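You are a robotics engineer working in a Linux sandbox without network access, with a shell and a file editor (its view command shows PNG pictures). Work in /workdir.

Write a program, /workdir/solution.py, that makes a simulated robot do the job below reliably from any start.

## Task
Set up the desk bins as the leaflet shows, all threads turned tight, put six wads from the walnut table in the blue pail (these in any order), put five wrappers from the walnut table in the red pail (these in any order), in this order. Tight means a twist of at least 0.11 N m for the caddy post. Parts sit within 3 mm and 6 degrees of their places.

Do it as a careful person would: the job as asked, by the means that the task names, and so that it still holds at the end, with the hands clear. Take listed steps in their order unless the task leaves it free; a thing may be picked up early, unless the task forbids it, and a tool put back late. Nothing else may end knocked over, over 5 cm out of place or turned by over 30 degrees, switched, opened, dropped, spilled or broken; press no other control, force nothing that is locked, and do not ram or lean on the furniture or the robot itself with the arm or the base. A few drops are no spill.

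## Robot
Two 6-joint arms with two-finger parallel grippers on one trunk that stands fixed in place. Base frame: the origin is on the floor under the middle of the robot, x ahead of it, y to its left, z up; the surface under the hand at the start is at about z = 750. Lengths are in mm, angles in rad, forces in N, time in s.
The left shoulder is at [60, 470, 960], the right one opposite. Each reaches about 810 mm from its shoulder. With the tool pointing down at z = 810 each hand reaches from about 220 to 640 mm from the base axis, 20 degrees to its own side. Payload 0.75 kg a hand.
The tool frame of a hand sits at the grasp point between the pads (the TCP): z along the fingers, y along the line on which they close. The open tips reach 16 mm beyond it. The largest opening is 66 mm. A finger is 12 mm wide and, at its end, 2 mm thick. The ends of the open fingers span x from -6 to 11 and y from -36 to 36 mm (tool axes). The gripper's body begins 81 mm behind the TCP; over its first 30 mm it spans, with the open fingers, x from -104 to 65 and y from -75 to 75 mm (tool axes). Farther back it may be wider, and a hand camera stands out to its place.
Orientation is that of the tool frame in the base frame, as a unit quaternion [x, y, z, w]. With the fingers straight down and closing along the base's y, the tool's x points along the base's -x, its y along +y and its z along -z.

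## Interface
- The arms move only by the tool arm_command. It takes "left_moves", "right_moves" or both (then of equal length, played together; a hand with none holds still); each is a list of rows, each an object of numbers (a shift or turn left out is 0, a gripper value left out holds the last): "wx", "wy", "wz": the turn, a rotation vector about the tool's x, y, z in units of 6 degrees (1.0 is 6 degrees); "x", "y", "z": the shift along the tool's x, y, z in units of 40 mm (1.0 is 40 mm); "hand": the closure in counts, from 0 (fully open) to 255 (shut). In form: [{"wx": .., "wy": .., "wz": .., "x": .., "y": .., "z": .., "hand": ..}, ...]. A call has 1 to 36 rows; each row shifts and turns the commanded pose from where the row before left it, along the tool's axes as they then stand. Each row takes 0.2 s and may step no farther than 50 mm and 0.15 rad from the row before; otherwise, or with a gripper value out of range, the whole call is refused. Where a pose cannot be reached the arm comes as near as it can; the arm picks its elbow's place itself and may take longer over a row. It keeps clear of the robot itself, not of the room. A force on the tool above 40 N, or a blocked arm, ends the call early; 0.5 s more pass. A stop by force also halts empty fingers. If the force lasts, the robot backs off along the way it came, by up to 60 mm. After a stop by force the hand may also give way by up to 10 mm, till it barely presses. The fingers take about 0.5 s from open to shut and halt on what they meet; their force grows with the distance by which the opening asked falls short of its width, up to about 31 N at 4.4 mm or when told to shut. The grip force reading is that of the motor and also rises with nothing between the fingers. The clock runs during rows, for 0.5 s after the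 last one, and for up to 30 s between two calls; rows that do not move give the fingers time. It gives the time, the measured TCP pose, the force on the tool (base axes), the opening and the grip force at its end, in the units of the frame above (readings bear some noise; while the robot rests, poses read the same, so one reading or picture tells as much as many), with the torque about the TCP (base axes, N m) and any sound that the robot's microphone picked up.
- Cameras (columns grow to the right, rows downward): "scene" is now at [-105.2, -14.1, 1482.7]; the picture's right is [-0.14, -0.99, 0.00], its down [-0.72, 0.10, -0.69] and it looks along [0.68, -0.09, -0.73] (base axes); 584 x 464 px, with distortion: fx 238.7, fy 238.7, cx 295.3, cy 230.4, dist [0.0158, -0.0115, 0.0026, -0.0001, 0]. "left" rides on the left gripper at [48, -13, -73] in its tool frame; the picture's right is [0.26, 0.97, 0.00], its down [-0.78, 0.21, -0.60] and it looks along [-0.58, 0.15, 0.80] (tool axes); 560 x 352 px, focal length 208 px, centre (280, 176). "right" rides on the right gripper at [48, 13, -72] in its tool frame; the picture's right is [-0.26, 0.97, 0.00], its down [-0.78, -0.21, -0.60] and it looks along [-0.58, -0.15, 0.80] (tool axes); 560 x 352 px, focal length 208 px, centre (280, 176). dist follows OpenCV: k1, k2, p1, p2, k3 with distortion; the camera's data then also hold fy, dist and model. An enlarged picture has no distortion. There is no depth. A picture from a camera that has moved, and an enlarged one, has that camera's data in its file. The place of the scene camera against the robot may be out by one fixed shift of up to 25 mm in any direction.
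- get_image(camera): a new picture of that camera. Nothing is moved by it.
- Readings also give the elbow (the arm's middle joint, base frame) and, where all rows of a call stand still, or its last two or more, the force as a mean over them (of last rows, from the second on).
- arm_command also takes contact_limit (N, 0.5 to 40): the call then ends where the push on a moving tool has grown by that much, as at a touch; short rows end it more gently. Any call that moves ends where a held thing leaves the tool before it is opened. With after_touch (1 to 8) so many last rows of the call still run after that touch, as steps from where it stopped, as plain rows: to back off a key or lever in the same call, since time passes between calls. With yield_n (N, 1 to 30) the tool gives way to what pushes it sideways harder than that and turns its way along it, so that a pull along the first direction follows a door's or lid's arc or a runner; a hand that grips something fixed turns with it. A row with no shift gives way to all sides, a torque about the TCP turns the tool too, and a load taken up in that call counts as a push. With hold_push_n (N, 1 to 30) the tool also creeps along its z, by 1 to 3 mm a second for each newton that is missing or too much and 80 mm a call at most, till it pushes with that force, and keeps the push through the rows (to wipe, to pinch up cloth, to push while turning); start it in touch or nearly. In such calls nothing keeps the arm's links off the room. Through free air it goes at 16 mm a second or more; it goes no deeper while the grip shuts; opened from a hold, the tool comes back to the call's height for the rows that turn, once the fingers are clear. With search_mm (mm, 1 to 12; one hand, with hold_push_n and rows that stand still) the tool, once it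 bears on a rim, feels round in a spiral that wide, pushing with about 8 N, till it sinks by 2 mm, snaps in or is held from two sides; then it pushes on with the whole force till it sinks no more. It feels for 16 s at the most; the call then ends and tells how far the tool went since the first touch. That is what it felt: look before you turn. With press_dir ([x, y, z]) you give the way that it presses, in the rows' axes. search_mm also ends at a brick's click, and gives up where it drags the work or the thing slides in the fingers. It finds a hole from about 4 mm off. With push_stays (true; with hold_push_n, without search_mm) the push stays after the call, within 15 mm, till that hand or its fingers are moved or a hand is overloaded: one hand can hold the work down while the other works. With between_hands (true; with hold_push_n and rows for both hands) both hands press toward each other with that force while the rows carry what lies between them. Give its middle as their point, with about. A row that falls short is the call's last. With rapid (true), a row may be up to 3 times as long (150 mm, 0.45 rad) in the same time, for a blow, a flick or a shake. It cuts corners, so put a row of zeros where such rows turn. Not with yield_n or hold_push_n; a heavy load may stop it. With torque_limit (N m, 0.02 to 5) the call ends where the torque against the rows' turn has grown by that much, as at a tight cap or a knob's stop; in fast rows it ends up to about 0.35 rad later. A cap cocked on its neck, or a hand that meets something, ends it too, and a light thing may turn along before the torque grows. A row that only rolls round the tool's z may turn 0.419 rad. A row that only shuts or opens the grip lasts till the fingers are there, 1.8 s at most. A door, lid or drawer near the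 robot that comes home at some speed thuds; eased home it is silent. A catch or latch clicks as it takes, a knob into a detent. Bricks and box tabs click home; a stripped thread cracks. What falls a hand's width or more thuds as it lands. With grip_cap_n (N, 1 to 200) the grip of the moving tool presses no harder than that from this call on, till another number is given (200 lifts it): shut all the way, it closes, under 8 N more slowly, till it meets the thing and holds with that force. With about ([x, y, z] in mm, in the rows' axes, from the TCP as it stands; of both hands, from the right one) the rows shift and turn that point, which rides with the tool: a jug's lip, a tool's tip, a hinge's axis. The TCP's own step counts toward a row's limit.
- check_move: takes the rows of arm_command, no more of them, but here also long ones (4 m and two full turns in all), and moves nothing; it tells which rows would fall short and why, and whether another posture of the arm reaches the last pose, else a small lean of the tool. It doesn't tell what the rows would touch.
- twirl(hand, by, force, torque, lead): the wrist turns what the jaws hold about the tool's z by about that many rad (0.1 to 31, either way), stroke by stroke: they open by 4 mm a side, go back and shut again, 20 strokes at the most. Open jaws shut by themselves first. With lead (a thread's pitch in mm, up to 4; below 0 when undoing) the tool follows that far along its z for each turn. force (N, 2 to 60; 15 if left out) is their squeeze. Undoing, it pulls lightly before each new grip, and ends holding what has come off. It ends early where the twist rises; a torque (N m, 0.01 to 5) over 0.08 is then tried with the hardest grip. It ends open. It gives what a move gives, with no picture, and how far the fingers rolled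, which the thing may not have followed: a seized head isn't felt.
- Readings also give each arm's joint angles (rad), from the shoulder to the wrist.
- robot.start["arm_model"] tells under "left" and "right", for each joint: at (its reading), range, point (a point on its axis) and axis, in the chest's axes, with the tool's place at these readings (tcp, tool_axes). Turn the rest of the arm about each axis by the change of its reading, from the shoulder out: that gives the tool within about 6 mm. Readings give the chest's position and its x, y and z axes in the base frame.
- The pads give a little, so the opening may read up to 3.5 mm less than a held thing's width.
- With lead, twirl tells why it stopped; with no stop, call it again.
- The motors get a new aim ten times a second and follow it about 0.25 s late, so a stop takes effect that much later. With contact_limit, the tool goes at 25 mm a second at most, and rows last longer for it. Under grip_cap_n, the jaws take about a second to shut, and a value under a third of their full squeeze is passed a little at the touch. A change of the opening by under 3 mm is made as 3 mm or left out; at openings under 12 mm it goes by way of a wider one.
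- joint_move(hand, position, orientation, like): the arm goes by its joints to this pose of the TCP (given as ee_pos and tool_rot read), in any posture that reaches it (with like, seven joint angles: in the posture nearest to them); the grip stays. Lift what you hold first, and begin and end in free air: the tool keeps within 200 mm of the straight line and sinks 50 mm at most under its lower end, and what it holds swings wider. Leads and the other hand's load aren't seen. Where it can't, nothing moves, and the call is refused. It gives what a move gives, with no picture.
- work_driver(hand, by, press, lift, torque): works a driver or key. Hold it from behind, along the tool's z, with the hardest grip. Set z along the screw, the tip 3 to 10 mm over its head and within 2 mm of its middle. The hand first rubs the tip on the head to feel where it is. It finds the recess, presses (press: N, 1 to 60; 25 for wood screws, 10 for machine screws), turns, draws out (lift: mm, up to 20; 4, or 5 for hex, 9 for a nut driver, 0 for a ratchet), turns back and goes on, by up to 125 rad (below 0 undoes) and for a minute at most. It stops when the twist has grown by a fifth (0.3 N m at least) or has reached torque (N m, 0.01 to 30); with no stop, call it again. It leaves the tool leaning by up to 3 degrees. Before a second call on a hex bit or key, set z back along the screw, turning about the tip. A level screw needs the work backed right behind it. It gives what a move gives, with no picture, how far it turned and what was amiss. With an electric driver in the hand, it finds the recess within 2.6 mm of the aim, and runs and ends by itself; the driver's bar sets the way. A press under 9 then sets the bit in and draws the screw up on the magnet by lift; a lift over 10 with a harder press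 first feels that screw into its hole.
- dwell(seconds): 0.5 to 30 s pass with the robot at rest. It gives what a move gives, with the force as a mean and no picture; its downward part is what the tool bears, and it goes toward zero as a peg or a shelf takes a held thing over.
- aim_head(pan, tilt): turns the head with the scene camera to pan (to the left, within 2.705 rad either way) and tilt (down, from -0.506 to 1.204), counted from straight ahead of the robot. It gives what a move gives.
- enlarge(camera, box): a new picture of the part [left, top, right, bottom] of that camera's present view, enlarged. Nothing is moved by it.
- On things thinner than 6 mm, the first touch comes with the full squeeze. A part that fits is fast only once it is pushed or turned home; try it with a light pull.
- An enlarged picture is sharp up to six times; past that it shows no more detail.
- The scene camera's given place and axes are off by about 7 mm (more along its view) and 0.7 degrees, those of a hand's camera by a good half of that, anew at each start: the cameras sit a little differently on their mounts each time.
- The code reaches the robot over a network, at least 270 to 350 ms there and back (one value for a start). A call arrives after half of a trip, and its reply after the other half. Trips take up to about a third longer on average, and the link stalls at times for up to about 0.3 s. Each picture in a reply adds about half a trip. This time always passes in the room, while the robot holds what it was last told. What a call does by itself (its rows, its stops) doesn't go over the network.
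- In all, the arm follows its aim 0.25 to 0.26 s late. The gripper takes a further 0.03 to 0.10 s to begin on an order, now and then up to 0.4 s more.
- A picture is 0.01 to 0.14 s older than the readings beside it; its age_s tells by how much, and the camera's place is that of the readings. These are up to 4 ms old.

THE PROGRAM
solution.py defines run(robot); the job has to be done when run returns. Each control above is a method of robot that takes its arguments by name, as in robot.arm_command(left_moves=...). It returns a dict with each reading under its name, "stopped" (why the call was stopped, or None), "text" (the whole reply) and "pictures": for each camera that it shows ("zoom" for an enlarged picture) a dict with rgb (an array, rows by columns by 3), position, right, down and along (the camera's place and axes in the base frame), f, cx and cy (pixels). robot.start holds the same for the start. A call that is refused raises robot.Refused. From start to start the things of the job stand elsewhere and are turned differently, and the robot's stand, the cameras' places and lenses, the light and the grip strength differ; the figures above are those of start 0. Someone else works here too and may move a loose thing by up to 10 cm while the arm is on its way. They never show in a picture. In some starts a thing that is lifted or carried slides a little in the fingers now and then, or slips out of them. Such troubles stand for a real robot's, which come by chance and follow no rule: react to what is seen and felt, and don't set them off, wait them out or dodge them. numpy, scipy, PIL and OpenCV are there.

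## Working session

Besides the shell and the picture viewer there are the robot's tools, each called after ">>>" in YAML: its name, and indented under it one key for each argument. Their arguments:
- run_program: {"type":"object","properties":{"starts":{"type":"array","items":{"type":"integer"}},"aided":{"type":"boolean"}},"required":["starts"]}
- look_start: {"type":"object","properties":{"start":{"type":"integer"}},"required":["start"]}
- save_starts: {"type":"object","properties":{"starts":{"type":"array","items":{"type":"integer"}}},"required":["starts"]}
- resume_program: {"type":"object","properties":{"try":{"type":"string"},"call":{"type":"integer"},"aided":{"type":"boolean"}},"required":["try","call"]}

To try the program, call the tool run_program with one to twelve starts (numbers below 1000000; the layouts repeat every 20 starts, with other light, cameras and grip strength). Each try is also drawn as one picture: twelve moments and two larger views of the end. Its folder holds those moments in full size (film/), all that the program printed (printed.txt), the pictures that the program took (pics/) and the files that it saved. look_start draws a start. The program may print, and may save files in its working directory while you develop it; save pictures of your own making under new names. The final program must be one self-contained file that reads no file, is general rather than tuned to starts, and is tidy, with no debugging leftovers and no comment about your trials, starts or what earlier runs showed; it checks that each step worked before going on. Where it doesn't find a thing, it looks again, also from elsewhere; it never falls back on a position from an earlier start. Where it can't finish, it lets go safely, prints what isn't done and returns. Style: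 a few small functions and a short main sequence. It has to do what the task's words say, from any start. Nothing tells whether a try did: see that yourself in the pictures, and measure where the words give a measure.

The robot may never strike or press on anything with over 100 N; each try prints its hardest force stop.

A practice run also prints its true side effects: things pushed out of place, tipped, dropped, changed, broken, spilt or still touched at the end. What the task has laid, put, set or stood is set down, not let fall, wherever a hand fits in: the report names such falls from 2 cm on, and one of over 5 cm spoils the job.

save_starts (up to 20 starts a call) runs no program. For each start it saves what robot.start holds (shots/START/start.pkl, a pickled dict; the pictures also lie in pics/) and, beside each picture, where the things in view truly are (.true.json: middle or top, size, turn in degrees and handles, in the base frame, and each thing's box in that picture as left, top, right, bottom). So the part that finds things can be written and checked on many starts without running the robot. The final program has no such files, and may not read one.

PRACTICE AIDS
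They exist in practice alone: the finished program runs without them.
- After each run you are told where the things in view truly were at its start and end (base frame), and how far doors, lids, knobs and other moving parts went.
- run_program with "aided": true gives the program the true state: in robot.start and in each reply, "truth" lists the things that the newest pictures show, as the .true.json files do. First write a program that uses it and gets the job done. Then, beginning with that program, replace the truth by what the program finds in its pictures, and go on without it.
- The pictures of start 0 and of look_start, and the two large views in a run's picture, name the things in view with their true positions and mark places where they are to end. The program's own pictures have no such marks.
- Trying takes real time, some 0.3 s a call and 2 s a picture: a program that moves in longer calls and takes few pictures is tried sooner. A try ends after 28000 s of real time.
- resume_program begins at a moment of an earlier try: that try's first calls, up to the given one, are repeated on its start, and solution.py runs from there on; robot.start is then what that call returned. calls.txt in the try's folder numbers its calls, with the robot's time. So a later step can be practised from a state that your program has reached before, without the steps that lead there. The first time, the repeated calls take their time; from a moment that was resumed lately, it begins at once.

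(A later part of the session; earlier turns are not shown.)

View /tmp/m.png

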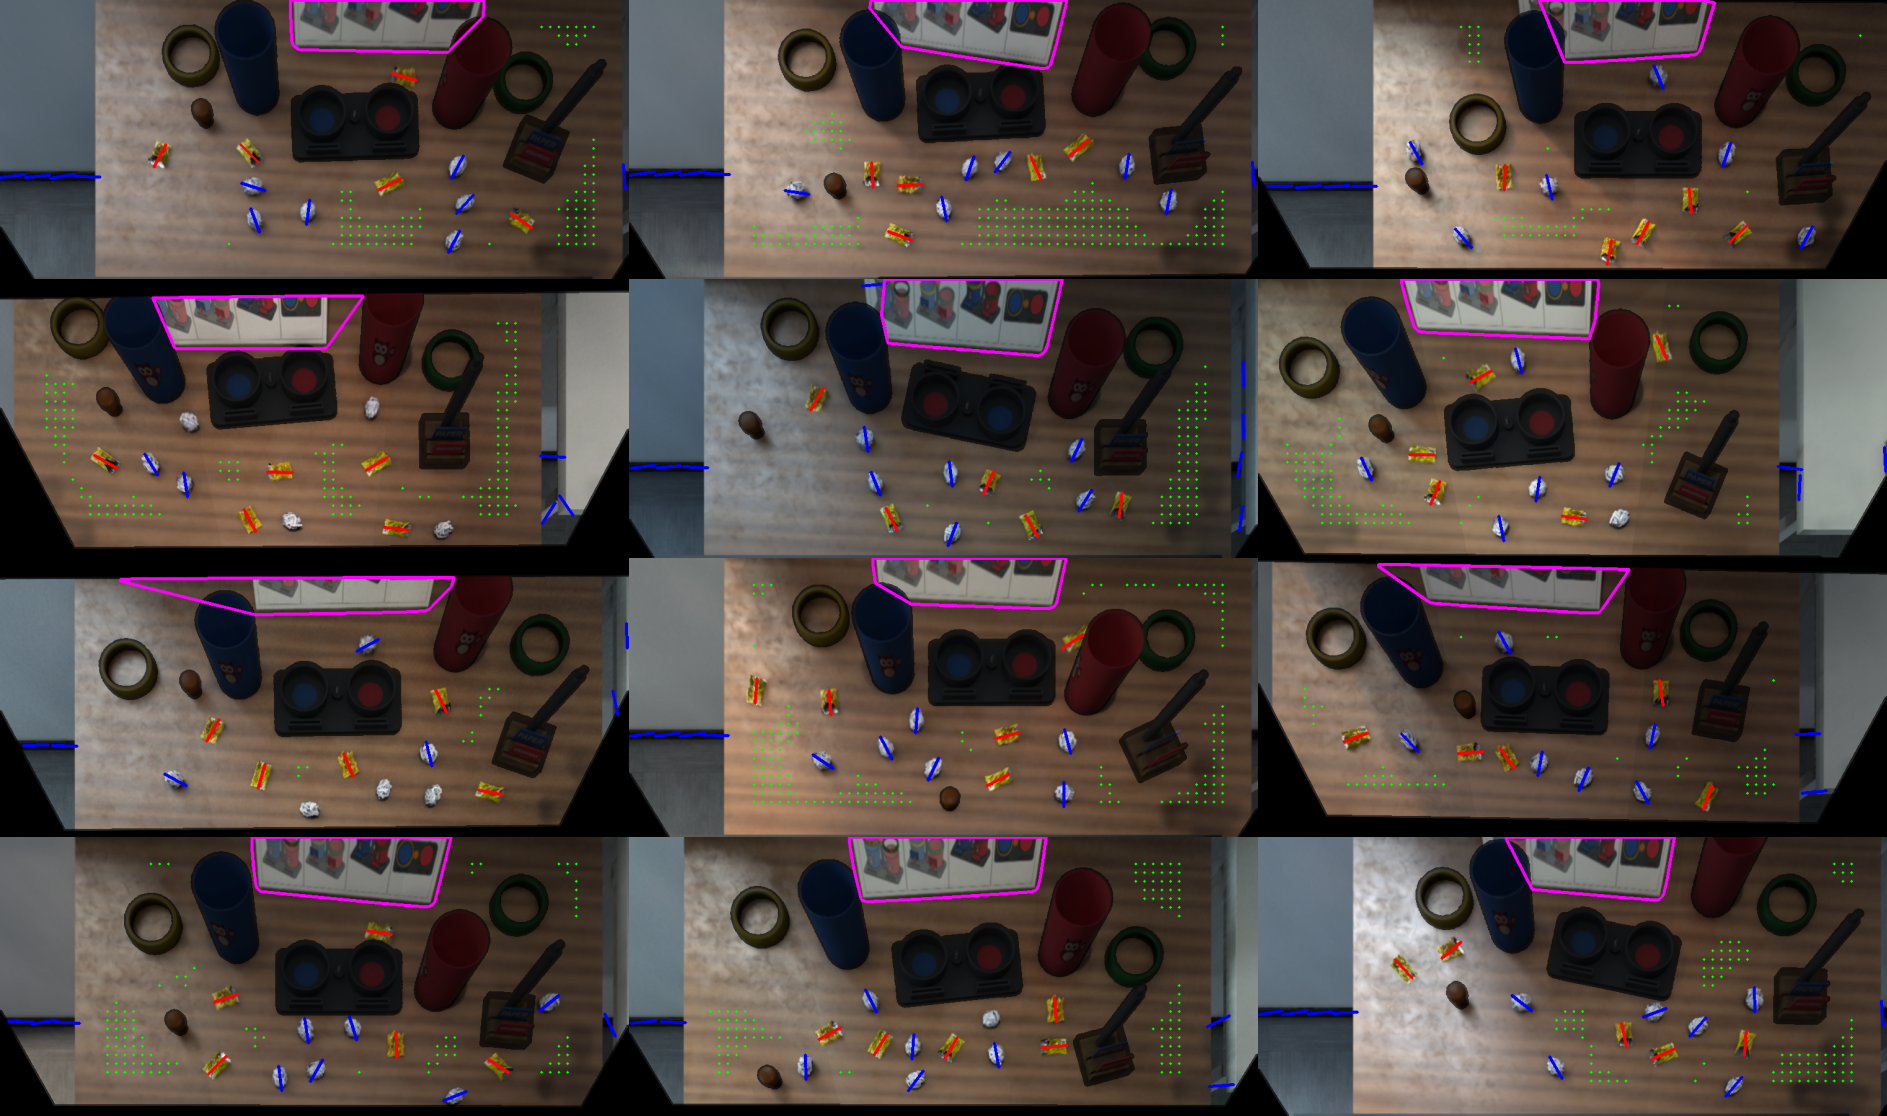

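```bash
cd /workdir; ls -la . src dev; cat src/10_geometry.py src/20_shapes.py
```

```text
.:
total 40
drwxr-xr-x  8 agent agent 4096 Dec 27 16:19 .
drwxr-xr-x 22 root  root  4096 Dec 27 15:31 ..
drwxr-xr-x  2 agent agent 4096 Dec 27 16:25 dev
drwxr-xr-x  2 agent agent 4096 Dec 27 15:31 pics
drwxr-xr-x 22 agent agent 4096 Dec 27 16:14 runs
drwxr-xr-x 22 agent agent 4096 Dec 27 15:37 shots
-rw-r--r--  1 agent agent 6257 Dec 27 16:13 solution.py
drwxr-xr-x  2 agent agent 4096 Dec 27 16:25 src
drwxr-xr-x  3 agent agent 4096 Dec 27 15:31 start0

dev:
total 964
drwxr-xr-x 2 agent agent   4096 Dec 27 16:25 .
drwxr-xr-x 8 agent agent   4096 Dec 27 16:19 ..
-rw-r--r-- 1 agent agent   2349 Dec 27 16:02 an1.py
-rw-r--r-- 1 agent agent   1811 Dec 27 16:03 an2.py
-rw-r--r-- 1 agent agent   4339 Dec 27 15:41 base.py
-rw-r--r-- 1 agent agent 412786 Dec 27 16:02 cal_005_start13.pkl
-rw-r--r-- 1 agent agent 413271 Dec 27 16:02 cal_005_start9.pkl
-rw-r--r-- 1 agent agent   2066 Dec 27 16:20 cams009.pkl
-rw-r--r-- 1 agent agent   2842 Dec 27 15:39 e1.py
-rw-r--r-- 1 agent agent   1976 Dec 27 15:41 e2.py
-rw-r--r-- 1 agent agent   2227 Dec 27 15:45 e3.py
-rw-r--r-- 1 agent agent    724 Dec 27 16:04 e4.py
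-rw-r--r-- 1 agent agent    981 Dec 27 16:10 e5.py
-rw-r--r-- 1 agent agent    759 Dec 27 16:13 e6.py
-rw-r--r-- 1 agent agent   4497 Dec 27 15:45 fitcaddy.py
-rw-r--r-- 1 agent agent   3143 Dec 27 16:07 fitfinger.py
-rw-r--r-- 1 agent agent   1159 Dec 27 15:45 kin.py
-rw-r--r-- 1 agent agent   1362 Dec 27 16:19 lib.py
-rw-r--r-- 1 agent agent   1044 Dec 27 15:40 mont.py
-rw-r--r-- 1 agent agent  47915 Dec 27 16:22 sight005.pkl
-rw-r--r-- 1 agent agent   1258 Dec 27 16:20 t1.py
-rw-r--r-- 1 agent agent   4177 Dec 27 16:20 t2.py
-rw-r--r-- 1 agent agent   2122 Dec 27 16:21 t3.py
-rw-r--r-- 1 agent agent   1381 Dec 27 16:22 t4.py
-rw-r--r-- 1 agent agent   1347 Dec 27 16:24 t5.py
-rw-r--r-- 1 agent agent   1583 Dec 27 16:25 t6.py
-rw-r--r-- 1 agent agent   3005 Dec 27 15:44 vt.py

src:
total 52
drwxr-xr-x 2 agent agent  4096 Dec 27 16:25 .
drwxr-xr-x 8 agent agent  4096 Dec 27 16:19 ..
-rw-r--r-- 1 agent agent  2891 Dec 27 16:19 10_geometry.py
-rw-r--r-- 1 agent agent  3687 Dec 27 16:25 20_shapes.py
-rw-r--r-- 1 agent agent 13731 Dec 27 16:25 30_vision.py
-rw-r--r-- 1 agent agent 11996 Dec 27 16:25 40_arm.py
-rw-r--r-- 1 agent agent  4854 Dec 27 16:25 50_bench.py
"""Assembles the desk bins after their leaflet, then sorts the litter into them.

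Lengths are in mm and angles in rad. Poses are 4x4 matrices in the base frame, with the table at
z = TABLE. The scene camera and both arms are first calibrated on the caddy, whose shape is known.
"""
import itertools
from dataclasses import dataclass, field

import cv2
import numpy as np
from scipy.optimize import least_squares
from scipy.spatial.transform import Rotation

TABLE = 750.0
DEG = np.pi / 180
X, Y, Z = 0, 1, 2
inverse = np.linalg.inv


class Trouble(Exception):
    """A step has not worked."""


# ---------------------------------------------------------------- geometry

def unit(vectors):
    return vectors / (np.linalg.norm(vectors, axis=-1, keepdims=True) + 1e-12)


def wrap(angle):
    return (angle + np.pi) % (2 * np.pi) - np.pi


def slide(x=0.0, y=0.0, z=0.0):
    """A shift; arrays give a stack of poses."""
    shift = np.stack(np.broadcast_arrays(x, y, z), -1)
    pose = np.tile(np.eye(4), shift.shape[:-1] + (1, 1))
    pose[..., :3, 3] = shift
    return pose


def spin(axis, angle):
    """A turn about X, Y or Z; an array gives a stack of poses."""
    i, j = (axis + 1) % 3, (axis + 2) % 3
    pose = np.tile(np.eye(4), np.shape(angle) + (1, 1))
    pose[..., i, i] = pose[..., j, j] = np.cos(angle)
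    pose[..., j, i] = np.sin(angle)
    pose[..., i, j] = -np.sin(angle)
    return pose


def frame(origin, axes):
    pose = slide(*origin)
    pose[:3, :3] = Rotation.from_matrix(axes).as_matrix()
    return pose


def nudged(pose, change):
    """The pose shifted by change[:3] and turned about its origin by the rotation vector change[3:]."""
    return frame(pose[:3, 3] + change[:3], Rotation.from_rotvec(change[3:]).as_matrix() @ pose[:3, :3])


def change_between(start, end):
    turn = Rotation.from_matrix(end[..., :3, :3] @ np.swapaxes(start[..., :3, :3], -1, -2))
    return np.concatenate([end[..., :3, 3] - start[..., :3, 3], turn.as_rotvec()], -1)


def apply(pose, points):
    return np.asarray(points, float) @ np.swapaxes(pose[..., :3, :3], -1, -2) + (
        pose[:3, 3] if pose.ndim == 2 else pose[..., None, :3, 3])


def on_table(x, y, yaw=0.0, lift=0.0):
    return slide(x, y, TABLE + lift) @ spin(Z, yaw)


def yaw_of(pose):
    return np.arctan2(pose[1, 0], pose[0, 0])


def tilt_of(pose):
    return np.arccos(np.clip(pose[2, 2], -1, 1))


def distance(a, b):
    return np.linalg.norm(a[..., :2, 3] - b[..., :2, 3], axis=-1)


def circle(radius, z, x=0.0, y=0.0, count=72):
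    angle = np.linspace(0, 2 * np.pi, count, endpoint=False)
    return np.stack([x + radius * np.cos(angle), y + radius * np.sin(angle), np.full(count, z)], 1)


def lathe(*profile, x=0.0, y=0.0):
    return np.vstack([circle(radius, z, x, y) for radius, z in profile])


def block(xs, ys, zs):
    return np.array(list(itertools.product(xs, ys, zs)), float)


# ---------------------------------------------------------------- the parts of the kit

@dataclass(eq=False)
class Piece:
    """A convex piece of one colour, given by its corners; one in a recess is seen through a window."""
    colour: str
    corners: np.ndarray
    window: np.ndarray = None
    hole: bool = False


@dataclass(eq=False)
class Part:
    """Its frame lies in the middle of its foot, with z up and -y to its front.

    Tubes (x, y, middle radius, half thickness, bottom, top) are the room that a hand has to leave it.
    The lowest mm of it, up to sunk, may be hidden by what it stands in.
    """
    name: str
    pieces: list
    tubes: list
    radius: float
    height: float
    sunk: float = 0.0
    yaws: tuple = (0.0,)

    @property
    def colour(self):
        return self.pieces[0].colour

    @property
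    def corners(self):
        return np.vstack([piece.corners for piece in self.pieces])


WELL_X, WELL_Y, SLOT_Y, PLATE = 80.0, 14.0, -62.5, 8.0


def caddy_pieces():
    pieces = [Piece('grey', np.vstack([lathe((14.8, 0), (14.8, 7.8), x=x, y=y) for x in (-135, 135) for y in (-58.8, 58.8)]))]
    for colour, x in (('blue', -WELL_X), ('red', WELL_X)):
        pieces.append(Piece('grey', lathe((56.8, PLATE), (56.8, 30), x=x, y=WELL_Y)))
        pieces.append(Piece('grey', block((x - 40, x + 40), (SLOT_Y - 6.5, SLOT_Y + 6.5), (PLATE, 21.5))))
        pieces.append(Piece(colour, circle(30, PLATE + 0.4, x, WELL_Y), window=circle(51, 30, x, WELL_Y)))
    return pieces


def caddy_tubes():
    tubes = [(x, y, 0, 42, 0, PLATE) for x in (-112, -56, 0, 56, 112) for y in (-36, 36)] + [(0, WELL_Y, 0, 5, 0, 30)]
    for x in (-WELL_X, WELL_X):
        tubes += [(x, WELL_Y, 54.5, 2.5, 0, 30)] + [(x + along, SLOT_Y, 0, 8, 0, 22) for along in (-33, -16, 0, 16, 33)]
    return tubes


def pail(colour):
    tubes = [(0, 0, 50.5, 2, 0, 45), (0, 0, 53.5, 2, 45, 85), (0, 0, 56.2, 1.8, 85, 120)]
    return Part(f'{colour} pail', [Piece(colour, lathe((46, 0), (49, 2.7), (58, 120)))], tubes, 58, 120)


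def ring(colour):
    pieces = [Piece(colour, lathe((62.8, 0), (62.8, 10.3), (61, 15.5))),
              Piece(colour, circle(52.4, 15), window=circle(58, 0), hole=True)]
    return Part(f'{colour} ring', pieces, [(0, 0, 57.7, 5.3, 0, 16)], 63, 16)


def sign(colour):
    return Part(f'{colour} sign', [Piece(colour, block((-34.8, 34.8), (-2, 2), (0, 41.8)))],
                [(x, 0, 0, 4, 0, 42) for x in np.linspace(-31, 31, 7)], 35, 42, 22, tuple(np.arange(-180, 0, 10) * DEG))


def scrap(name):
    """A piece of litter; its x is its long way."""
    length, width, height = (45, 36, 26) if name == 'wad' else (66, 40, 20)
    tubes = [(x * (length - width) / 2, 0, 0, width / 2, 0, height) for x in (-1, 1)]
    corners = block((-length / 2, length / 2), (-width / 2, width / 2), (0, height))
    return Part(name, [Piece('any', corners)], tubes, length / 2 + 3, height)


CADDY = Part('caddy', caddy_pieces(), caddy_tubes(), 165, 30)
POST = Part('post', [Piece('grey', lathe((11.2, 0), (11.2, 139))), Piece('grey', lathe((6, 139), (6, 151)))],
            [(0, 0, 0, 11.5, 0, 152)], 12, 152, 50)
KNOB = Part('knob', [Piece('orange', lathe((20, 18), (20, 27), (19, 29.3), (14, 32), (4, 34))),
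                     Piece('orange', lathe((14, 0), (14, 18)))], [(0, 0, 0, 14, 0, 18), (0, 0, 0, 20, 18, 34)], 20, 34)
BLUE_PAIL, RED_PAIL = pail('blue'), pail('red')
YELLOW_RING, GREEN_RING = ring('yellow'), ring('green')
BLUE_SIGN, RED_SIGN = sign('blue'), sign('red')
RACK = Part('rack', [Piece('any', block((-52, 52), (-52, 58), (0, 20)))],
            [(x, y, 0, 30, 0, 20) for x in (-24, 24) for y in (-24, 28)], 75, 20)
RACK_FLOOR = 8.0
```

```bash
cd /workdir; cat src/30_vision.py
```

```text
# ---------------------------------------------------------------- seeing

HUES = {'red': (-5, 14, 0.42), 'orange': (25, 11, 0.58), 'yellow': (54, 16, 0.35),
        'green': (130, 35, 0.25), 'blue': (217, 18, 0.45)}  # hue, its spread, least saturation
ON_TABLE = np.array([30, 30, 0.01, 1e-5, 1e-5, 0.3])  # how far a pose may differ from its guess
FREE = np.array([30, 30, 30, 0.3, 0.3, 0.3])


class View:
    """A picture and the pose of its camera; hidden marks the pixels that show the robot's fingers."""

    def __init__(self, picture, pose):
        self.rgb = cv2.GaussianBlur(picture['rgb'].astype(np.float32), (0, 0), 0.9)
        self.hsv = cv2.cvtColor(self.rgb, cv2.COLOR_RGB2HSV)
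        self.f, self.centre, self.pose = picture['f'], np.array([picture['cx'], picture['cy']]) - 0.5, pose
        self.hidden = np.zeros(self.rgb.shape[:2], np.uint8)
        self.masks = {}

    def project(self, points):
        local = (points - self.pose[:3, 3]) @ self.pose[:3, :3]
        return self.centre + self.f * local[..., :2] / np.maximum(local[..., 2:], 5)

    def at_height(self, pixels, z):
        ray = np.insert((np.asarray(pixels) - self.centre) / self.f, 2, 1, axis=-1) @ self.pose[:3, :3].T
        return self.pose[:3, 3] + ray * (z - self.pose[2, 3]) / np.minimum(ray[..., 2:], -0.05)

    def scale(self, points):
        """Pixels to the mm."""
        return self.f / np.maximum((points - self.pose[:3, 3]) @ self.pose[:3, 2], 5)

    def mask(self, colour):
        if colour not in self.masks:
            hue, saturation, value = cv2.split(self.hsv)
            if colour == 'any':
                mask = value >= 0
            elif colour == 'grey':
                mask = (saturation < 0.42) & (self.rgb[..., 0] - self.rgb[..., 2] < 0.08 * value + 1)
            else:
                middle, spread, least = HUES[colour]
                mask = (abs((hue - middle + 180) % 360 - 180) < spread) & (saturation > least) & (value > 14)
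            self.masks[colour] = (mask & (self.hidden == 0)).astype(np.uint8)
        return self.masks[colour]

    def cover(self, points, image=None, value=1):
        """Paints the convex hull of the points."""
        image = np.zeros_like(self.hidden) if image is None else image
        hull = cv2.convexHull(np.clip(self.project(points) * 16, -1e6, 1e6).round().astype(np.int32))
        return cv2.fillConvexPoly(image, hull, value, shift=4)

    def silhouette(self, part, pose, colour=None, above=0):
        image = np.zeros_like(self.hidden)
        for piece in part.pieces:
            area = self.cover(apply(pose, np.maximum(piece.corners, [-np.inf, -np.inf, above])))
            if piece.window is not None:
                area &= self.cover(apply(pose, piece.window))
            image[area > 0] = not piece.hole and colour in (None, piece.colour)
        return image


def sample(image, pixels, outside=0):
    pixels = pixels.astype(np.float32)
    return cv2.remap(image, pixels[..., 0], pixels[..., 1], cv2.INTER_LINEAR, borderValue=outside)


def depth_in(hull, pixels):
    """How far the pixels lie inside a convex polygon."""
    along = unit(np.roll(hull, -1, 0) - hull)
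    inward = np.stack([-along[:, 1], along[:, 0]], 1)
    return (pixels @ inward.T - (hull * inward).sum(1)).min(1)


def hull_of(view, points):
    pixels = view.project(points)
    order = cv2.convexHull(pixels.astype(np.float32), returnPoints=False)[:, 0]
    return order, pixels[order]


def outline(view, part, pose):
    """For each piece: its colour, the points on its visible outline and their outward normals in the picture."""
    hulls = {piece: hull_of(view, apply(pose, piece.corners)) for piece in part.pieces}
    for piece, (order, hull) in hulls.items():
        steps = np.roll(hull, -1, 0) - hull
        ends = np.cumsum(np.linalg.norm(steps, axis=1))
        places = np.interp(np.linspace(0, ends[-1], int(np.clip(ends[-1] / 5, 24, 160)), endpoint=False),
                           np.r_[0, ends], np.arange(len(ends) + 1))
        side = places.astype(int)
        corners = piece.corners[order]
        points = corners[side] + (np.roll(corners, -1, 0) - corners)[side] * (places - side)[:, None]
        normals = unit(np.stack([steps[side, 1], -steps[side, 0]], 1))
        pixels = view.project(apply(pose, points))
        seen = points[:, 2] >= part.sunk
        if piece.window is not None:
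            seen &= depth_in(hull_of(view, apply(pose, piece.window))[1], pixels) > 2
        else:
            for other, (_, cover) in hulls.items():
                if other is not piece and other.window is None:
                    seen &= depth_in(cover, pixels) < -1
        if seen.any():
            yield piece.colour, points[seen], normals[seen] * (-1 if piece.hole else 1)


def find_edges(view, colour, pixels, normals, reach):
    """Seeks the edge of a colour along each normal; gives where it is, whether it was found, and whether it is in view."""
    offsets = np.arange(-reach - 3, reach + 3.1, 0.5)
    line = pixels[:, None] + normals[:, None] * offsets[:, None]
    across = 1.5 * np.stack([-normals[:, 1], normals[:, 0]], 1)[:, None]
    rgb = sum(sample(view.rgb, line + k * across) for k in (-1, 0, 1)) / 3
    slope = np.linalg.norm(rgb[:, 7:-5] - rgb[:, 5:-7], axis=2)
    inside = sample(view.mask(colour).astype(np.float32), line)
    free = sample((view.hidden == 0).astype(np.float32), line) > 0.99
    free = free[:, :-12] & free[:, 12:] & free[:, 6:-6]
    offsets = offsets[6:-6]
    score = slope * inside[:, :-12] * (1 - 0.8 * inside[:, 12:]) * free * np.exp(-0.5 * (offsets / reach) ** 2)
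    score = score[:, 1:-1] * (slope[:, 1:-1] >= np.maximum(slope[:, :-2], slope[:, 2:]))
    best, rows = score.argmax(1) + 1, np.arange(len(pixels))
    before, peak, after = (slope[rows, best + k] for k in (-1, 0, 1))
    offset = offsets[best] + 0.25 * (before - after) / np.minimum(before - 2 * peak + after, -1e-6)
    return pixels + normals * offset[:, None], score.max(1) > 0.5, free[:, len(offsets) // 2]


def fit(sights, guess, spread, reaches=(7, 4, 2, 1.2), edges=outline):
    """Draws the outline of a shape onto the edges in the pictures; sights are pairs of a view and the shape.

    Gives the pose and the share of the visible outline that lies on an edge.
    """
    pose, share = guess, 0.0
    for reach in reaches:
        matches, in_view = [], 0
        for view, shape in sights:
            for colour, points, normals in edges(view, shape, pose):
                placed = apply(pose, points)
                span = float(np.clip(reach * np.median(view.scale(placed)), 2, 40))
                targets, found, free = find_edges(view, colour, view.project(placed), normals, span)
                matches.append((view, points[found], normals[found], targets[found], span))
                in_view += free.sum()
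        for _ in range(4):
            normal, gradient, close = np.diag(spread ** -2.0), change_between(pose, guess) / spread ** 2, 0
            for view, points, normals, targets, span in matches:
                placed = apply(pose, points)
                pixels, scale = view.project(placed), view.scale(placed)
                miss = ((targets - pixels) * normals).sum(1)
                outward = -((pixels - view.centre) * normals).sum(1) / view.f
                pull = np.column_stack([normals, outward]) @ view.pose[:3, :3].T * scale[:, None]
                rows = np.hstack([pull, np.cross(placed - pose[:3, 3], pull)])
                weight = 0.3 / (1 + (miss / max(0.7, span / 4)) ** 2)
                normal += rows.T @ (rows * weight[:, None])
                gradient += rows.T @ (weight * miss)
                close += (abs(miss) < np.maximum(1.2, 0.7 * scale)).sum()
            pose = nudged(pose, np.linalg.solve(normal, gradient))
            share = close / max(in_view, 30)
    return pose, share


def best_shift(view, part, pose, slack):
    """Slides the part's silhouette over the mask of its colour; gives the best score and the pose there."""
    middle = apply(pose, [0, 0, part.height / 2])
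    margin = int(np.clip(5 * view.scale(middle), 2, 12))
    shape, whole = view.silhouette(part, pose, part.colour, part.sunk), view.silhouette(part, pose, part.colour)
    around = cv2.dilate(shape, np.ones((2 * margin + 1,) * 2, np.uint8))
    if shape.sum() < 20:
        return -1.0, pose
    x, y, width, height = cv2.boundingRect(around)
    around &= 1 - whole
    template = (shape / shape.sum() - 0.7 * around / max(around.sum(), 1))[y:y + height, x:x + width]
    pad = int(slack * view.scale(middle)) + 1
    mask = np.pad(view.mask(part.colour), pad)[y:y + height + 2 * pad, x:x + width + 2 * pad]
    scores = cv2.matchTemplate(mask.astype(np.float32), template.astype(np.float32), cv2.TM_CCORR)
    _, score, _, peak = cv2.minMaxLoc(scores)
    moved = view.at_height(view.project(middle) + np.array(peak) - pad, middle[2])
    return score, slide(*(moved - middle)) @ pose


def blobs(view, mask, z, least_area):
    """The middles, at height z, of the mask's patches that are at least so large (mm^2)."""
    _, _, stats, middles = cv2.connectedComponentsWithStats(mask)
    points = view.at_height(middles[1:], z)
    return points[stats[1:, cv2.CC_STAT_AREA] > least_area * view.scale(points) ** 2]


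def search(view, part, guesses, slack):
    """The best match of a part near any of the guessed poses, and its score."""
    score, pose = max((best_shift(view, part, guess, slack) for guess in guesses), key=lambda found: found[0], default=(-1, None))
    return (score, pose) if pose is None else best_shift(view, part, pose, 15)


def stitch(tiles):
    """One picture from enlarged pictures that share a camera."""
    f = tiles[0]['f']
    corners = np.array([(np.array(corner) - [tile['cx'], tile['cy']]) * f / tile['f']
                        for tile in tiles for corner in ((0, 0), tile['rgb'].shape[1::-1])])
    cx, cy = -corners.min(0)
    rgb = np.zeros((*np.ptp(corners, axis=0).astype(int)[::-1], 3), np.uint8)
    for tile in tiles:
        k = f / tile['f']
        warp = np.array([[k, 0, cx - 0.5 - k * (tile['cx'] - 0.5)], [0, k, cy - 0.5 - k * (tile['cy'] - 0.5)]])
        cv2.warpAffine(tile['rgb'], warp, rgb.shape[1::-1], rgb, borderMode=cv2.BORDER_TRANSPARENT)
    return dict(tiles[0], rgb=rgb, cx=cx, cy=cy)


def disc(diameter):
    return cv2.getStructuringElement(cv2.MORPH_ELLIPSE, (int(diameter) | 1,) * 2)


class TableMap:
    """A view redrawn as from straight above, at the height of the litter, without the parts that are known."""
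    CELL = 1.5

    def __init__(self, view, xs, ys, known):
        self.eye = view.pose[:3, 3]
        grid = np.meshgrid(np.arange(*xs, self.CELL), np.arange(*ys, self.CELL), [TABLE + 12], indexing='ij')
        self.points = np.stack(grid, -1)[:, :, 0]
        pixels = view.project(self.points)
        blur = 0.6 * view.scale(self.points.mean((0, 1)))
        rgb = sample(cv2.GaussianBlur(view.rgb, (0, 0), blur) if blur > 0.8 else view.rgb, pixels)
        covered = view.hidden.copy()
        for part, pose in known.items():
            covered |= view.silhouette(part, pose)
        self.open = 1 - cv2.dilate(sample(covered, pixels, 1), disc(7))
        light = np.log(rgb + 8).mean(2)
        self.rough = (cv2.GaussianBlur(abs(light - cv2.GaussianBlur(light, (0, 0), 2.5)), (0, 0), 2) > 0.04) & self.open
        self.yellow = sample(view.mask('yellow'), pixels)
        self.pale = rgb[..., 0] - rgb[..., 2] < 0.17 * rgb[..., 0]
        self.bare = self.open & ~self.pale & (1 - self.rough)

    def leaflet(self):
        """The outline of the largest patterned thing at the back of the table."""
        behind = (self.points[..., 0] > 640) & (abs(self.points[..., 1]) < 470)
        _, labels, stats, _ = cv2.connectedComponentsWithStats(self.rough & behind)
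        cells = labels == 1 + np.argmax(np.r_[stats[1:, cv2.CC_STAT_AREA], 0])
        return cv2.convexHull(self.points[cells][:, :2].astype(np.float32))[:, 0] if cells.sum() > 2500 else None

    def litter(self):
        """The kind and pose of each crumpled thing."""
        solid = cv2.morphologyEx(self.rough | self.yellow & self.open, cv2.MORPH_CLOSE, disc(5))
        solid = cv2.morphologyEx(solid, cv2.MORPH_OPEN, disc(13))
        count, labels = cv2.connectedComponents(solid)
        for label in range(1, count):
            for cells in self.split(np.argwhere(labels == label)):
                points, yellow, pale = (layer[tuple(cells.T)] for layer in (self.points, self.yellow, self.pale))
                middle = points.mean(0)
                smear = 5 * (middle - self.eye)[:2] / (middle - self.eye)[2]
                sizes, axes = np.linalg.eigh(np.cov(points[:, :2].T) - np.outer(smear, smear))
                if len(cells) * self.CELL ** 2 > 600 and sizes[1] < 28 ** 2 and max(2.5 * yellow.mean(), pale.mean()) > 0.55:
                    yield 'wrapper' if yellow.mean() > 0.22 else 'wad', on_table(*middle[:2], np.arctan2(axes[1, 1], axes[0, 1]))

    def split(self, cells):
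        """Parts a patch that is as large as two or three things."""
        count = int(len(cells) * self.CELL ** 2 / 2400 + 0.4)
        if not 2 <= count <= 4:
            return [cells]
        labels = cv2.kmeans(cells.astype(np.float32), count, None, (cv2.TERM_CRITERIA_MAX_ITER, 20, 0), 3, cv2.KMEANS_PP_CENTERS)[1]
        return [cells[labels[:, 0] == k] for k in range(count)]

    def bare_spots(self, radius):
        """Places with nothing but table for that far round."""
        room = cv2.distanceTransform(np.pad(self.bare.astype(np.uint8), 1), cv2.DIST_L2, 5)[1:-1, 1:-1] * self.CELL
        return self.points[::14, ::14][room[::14, ::14] > radius][:, :2]
```

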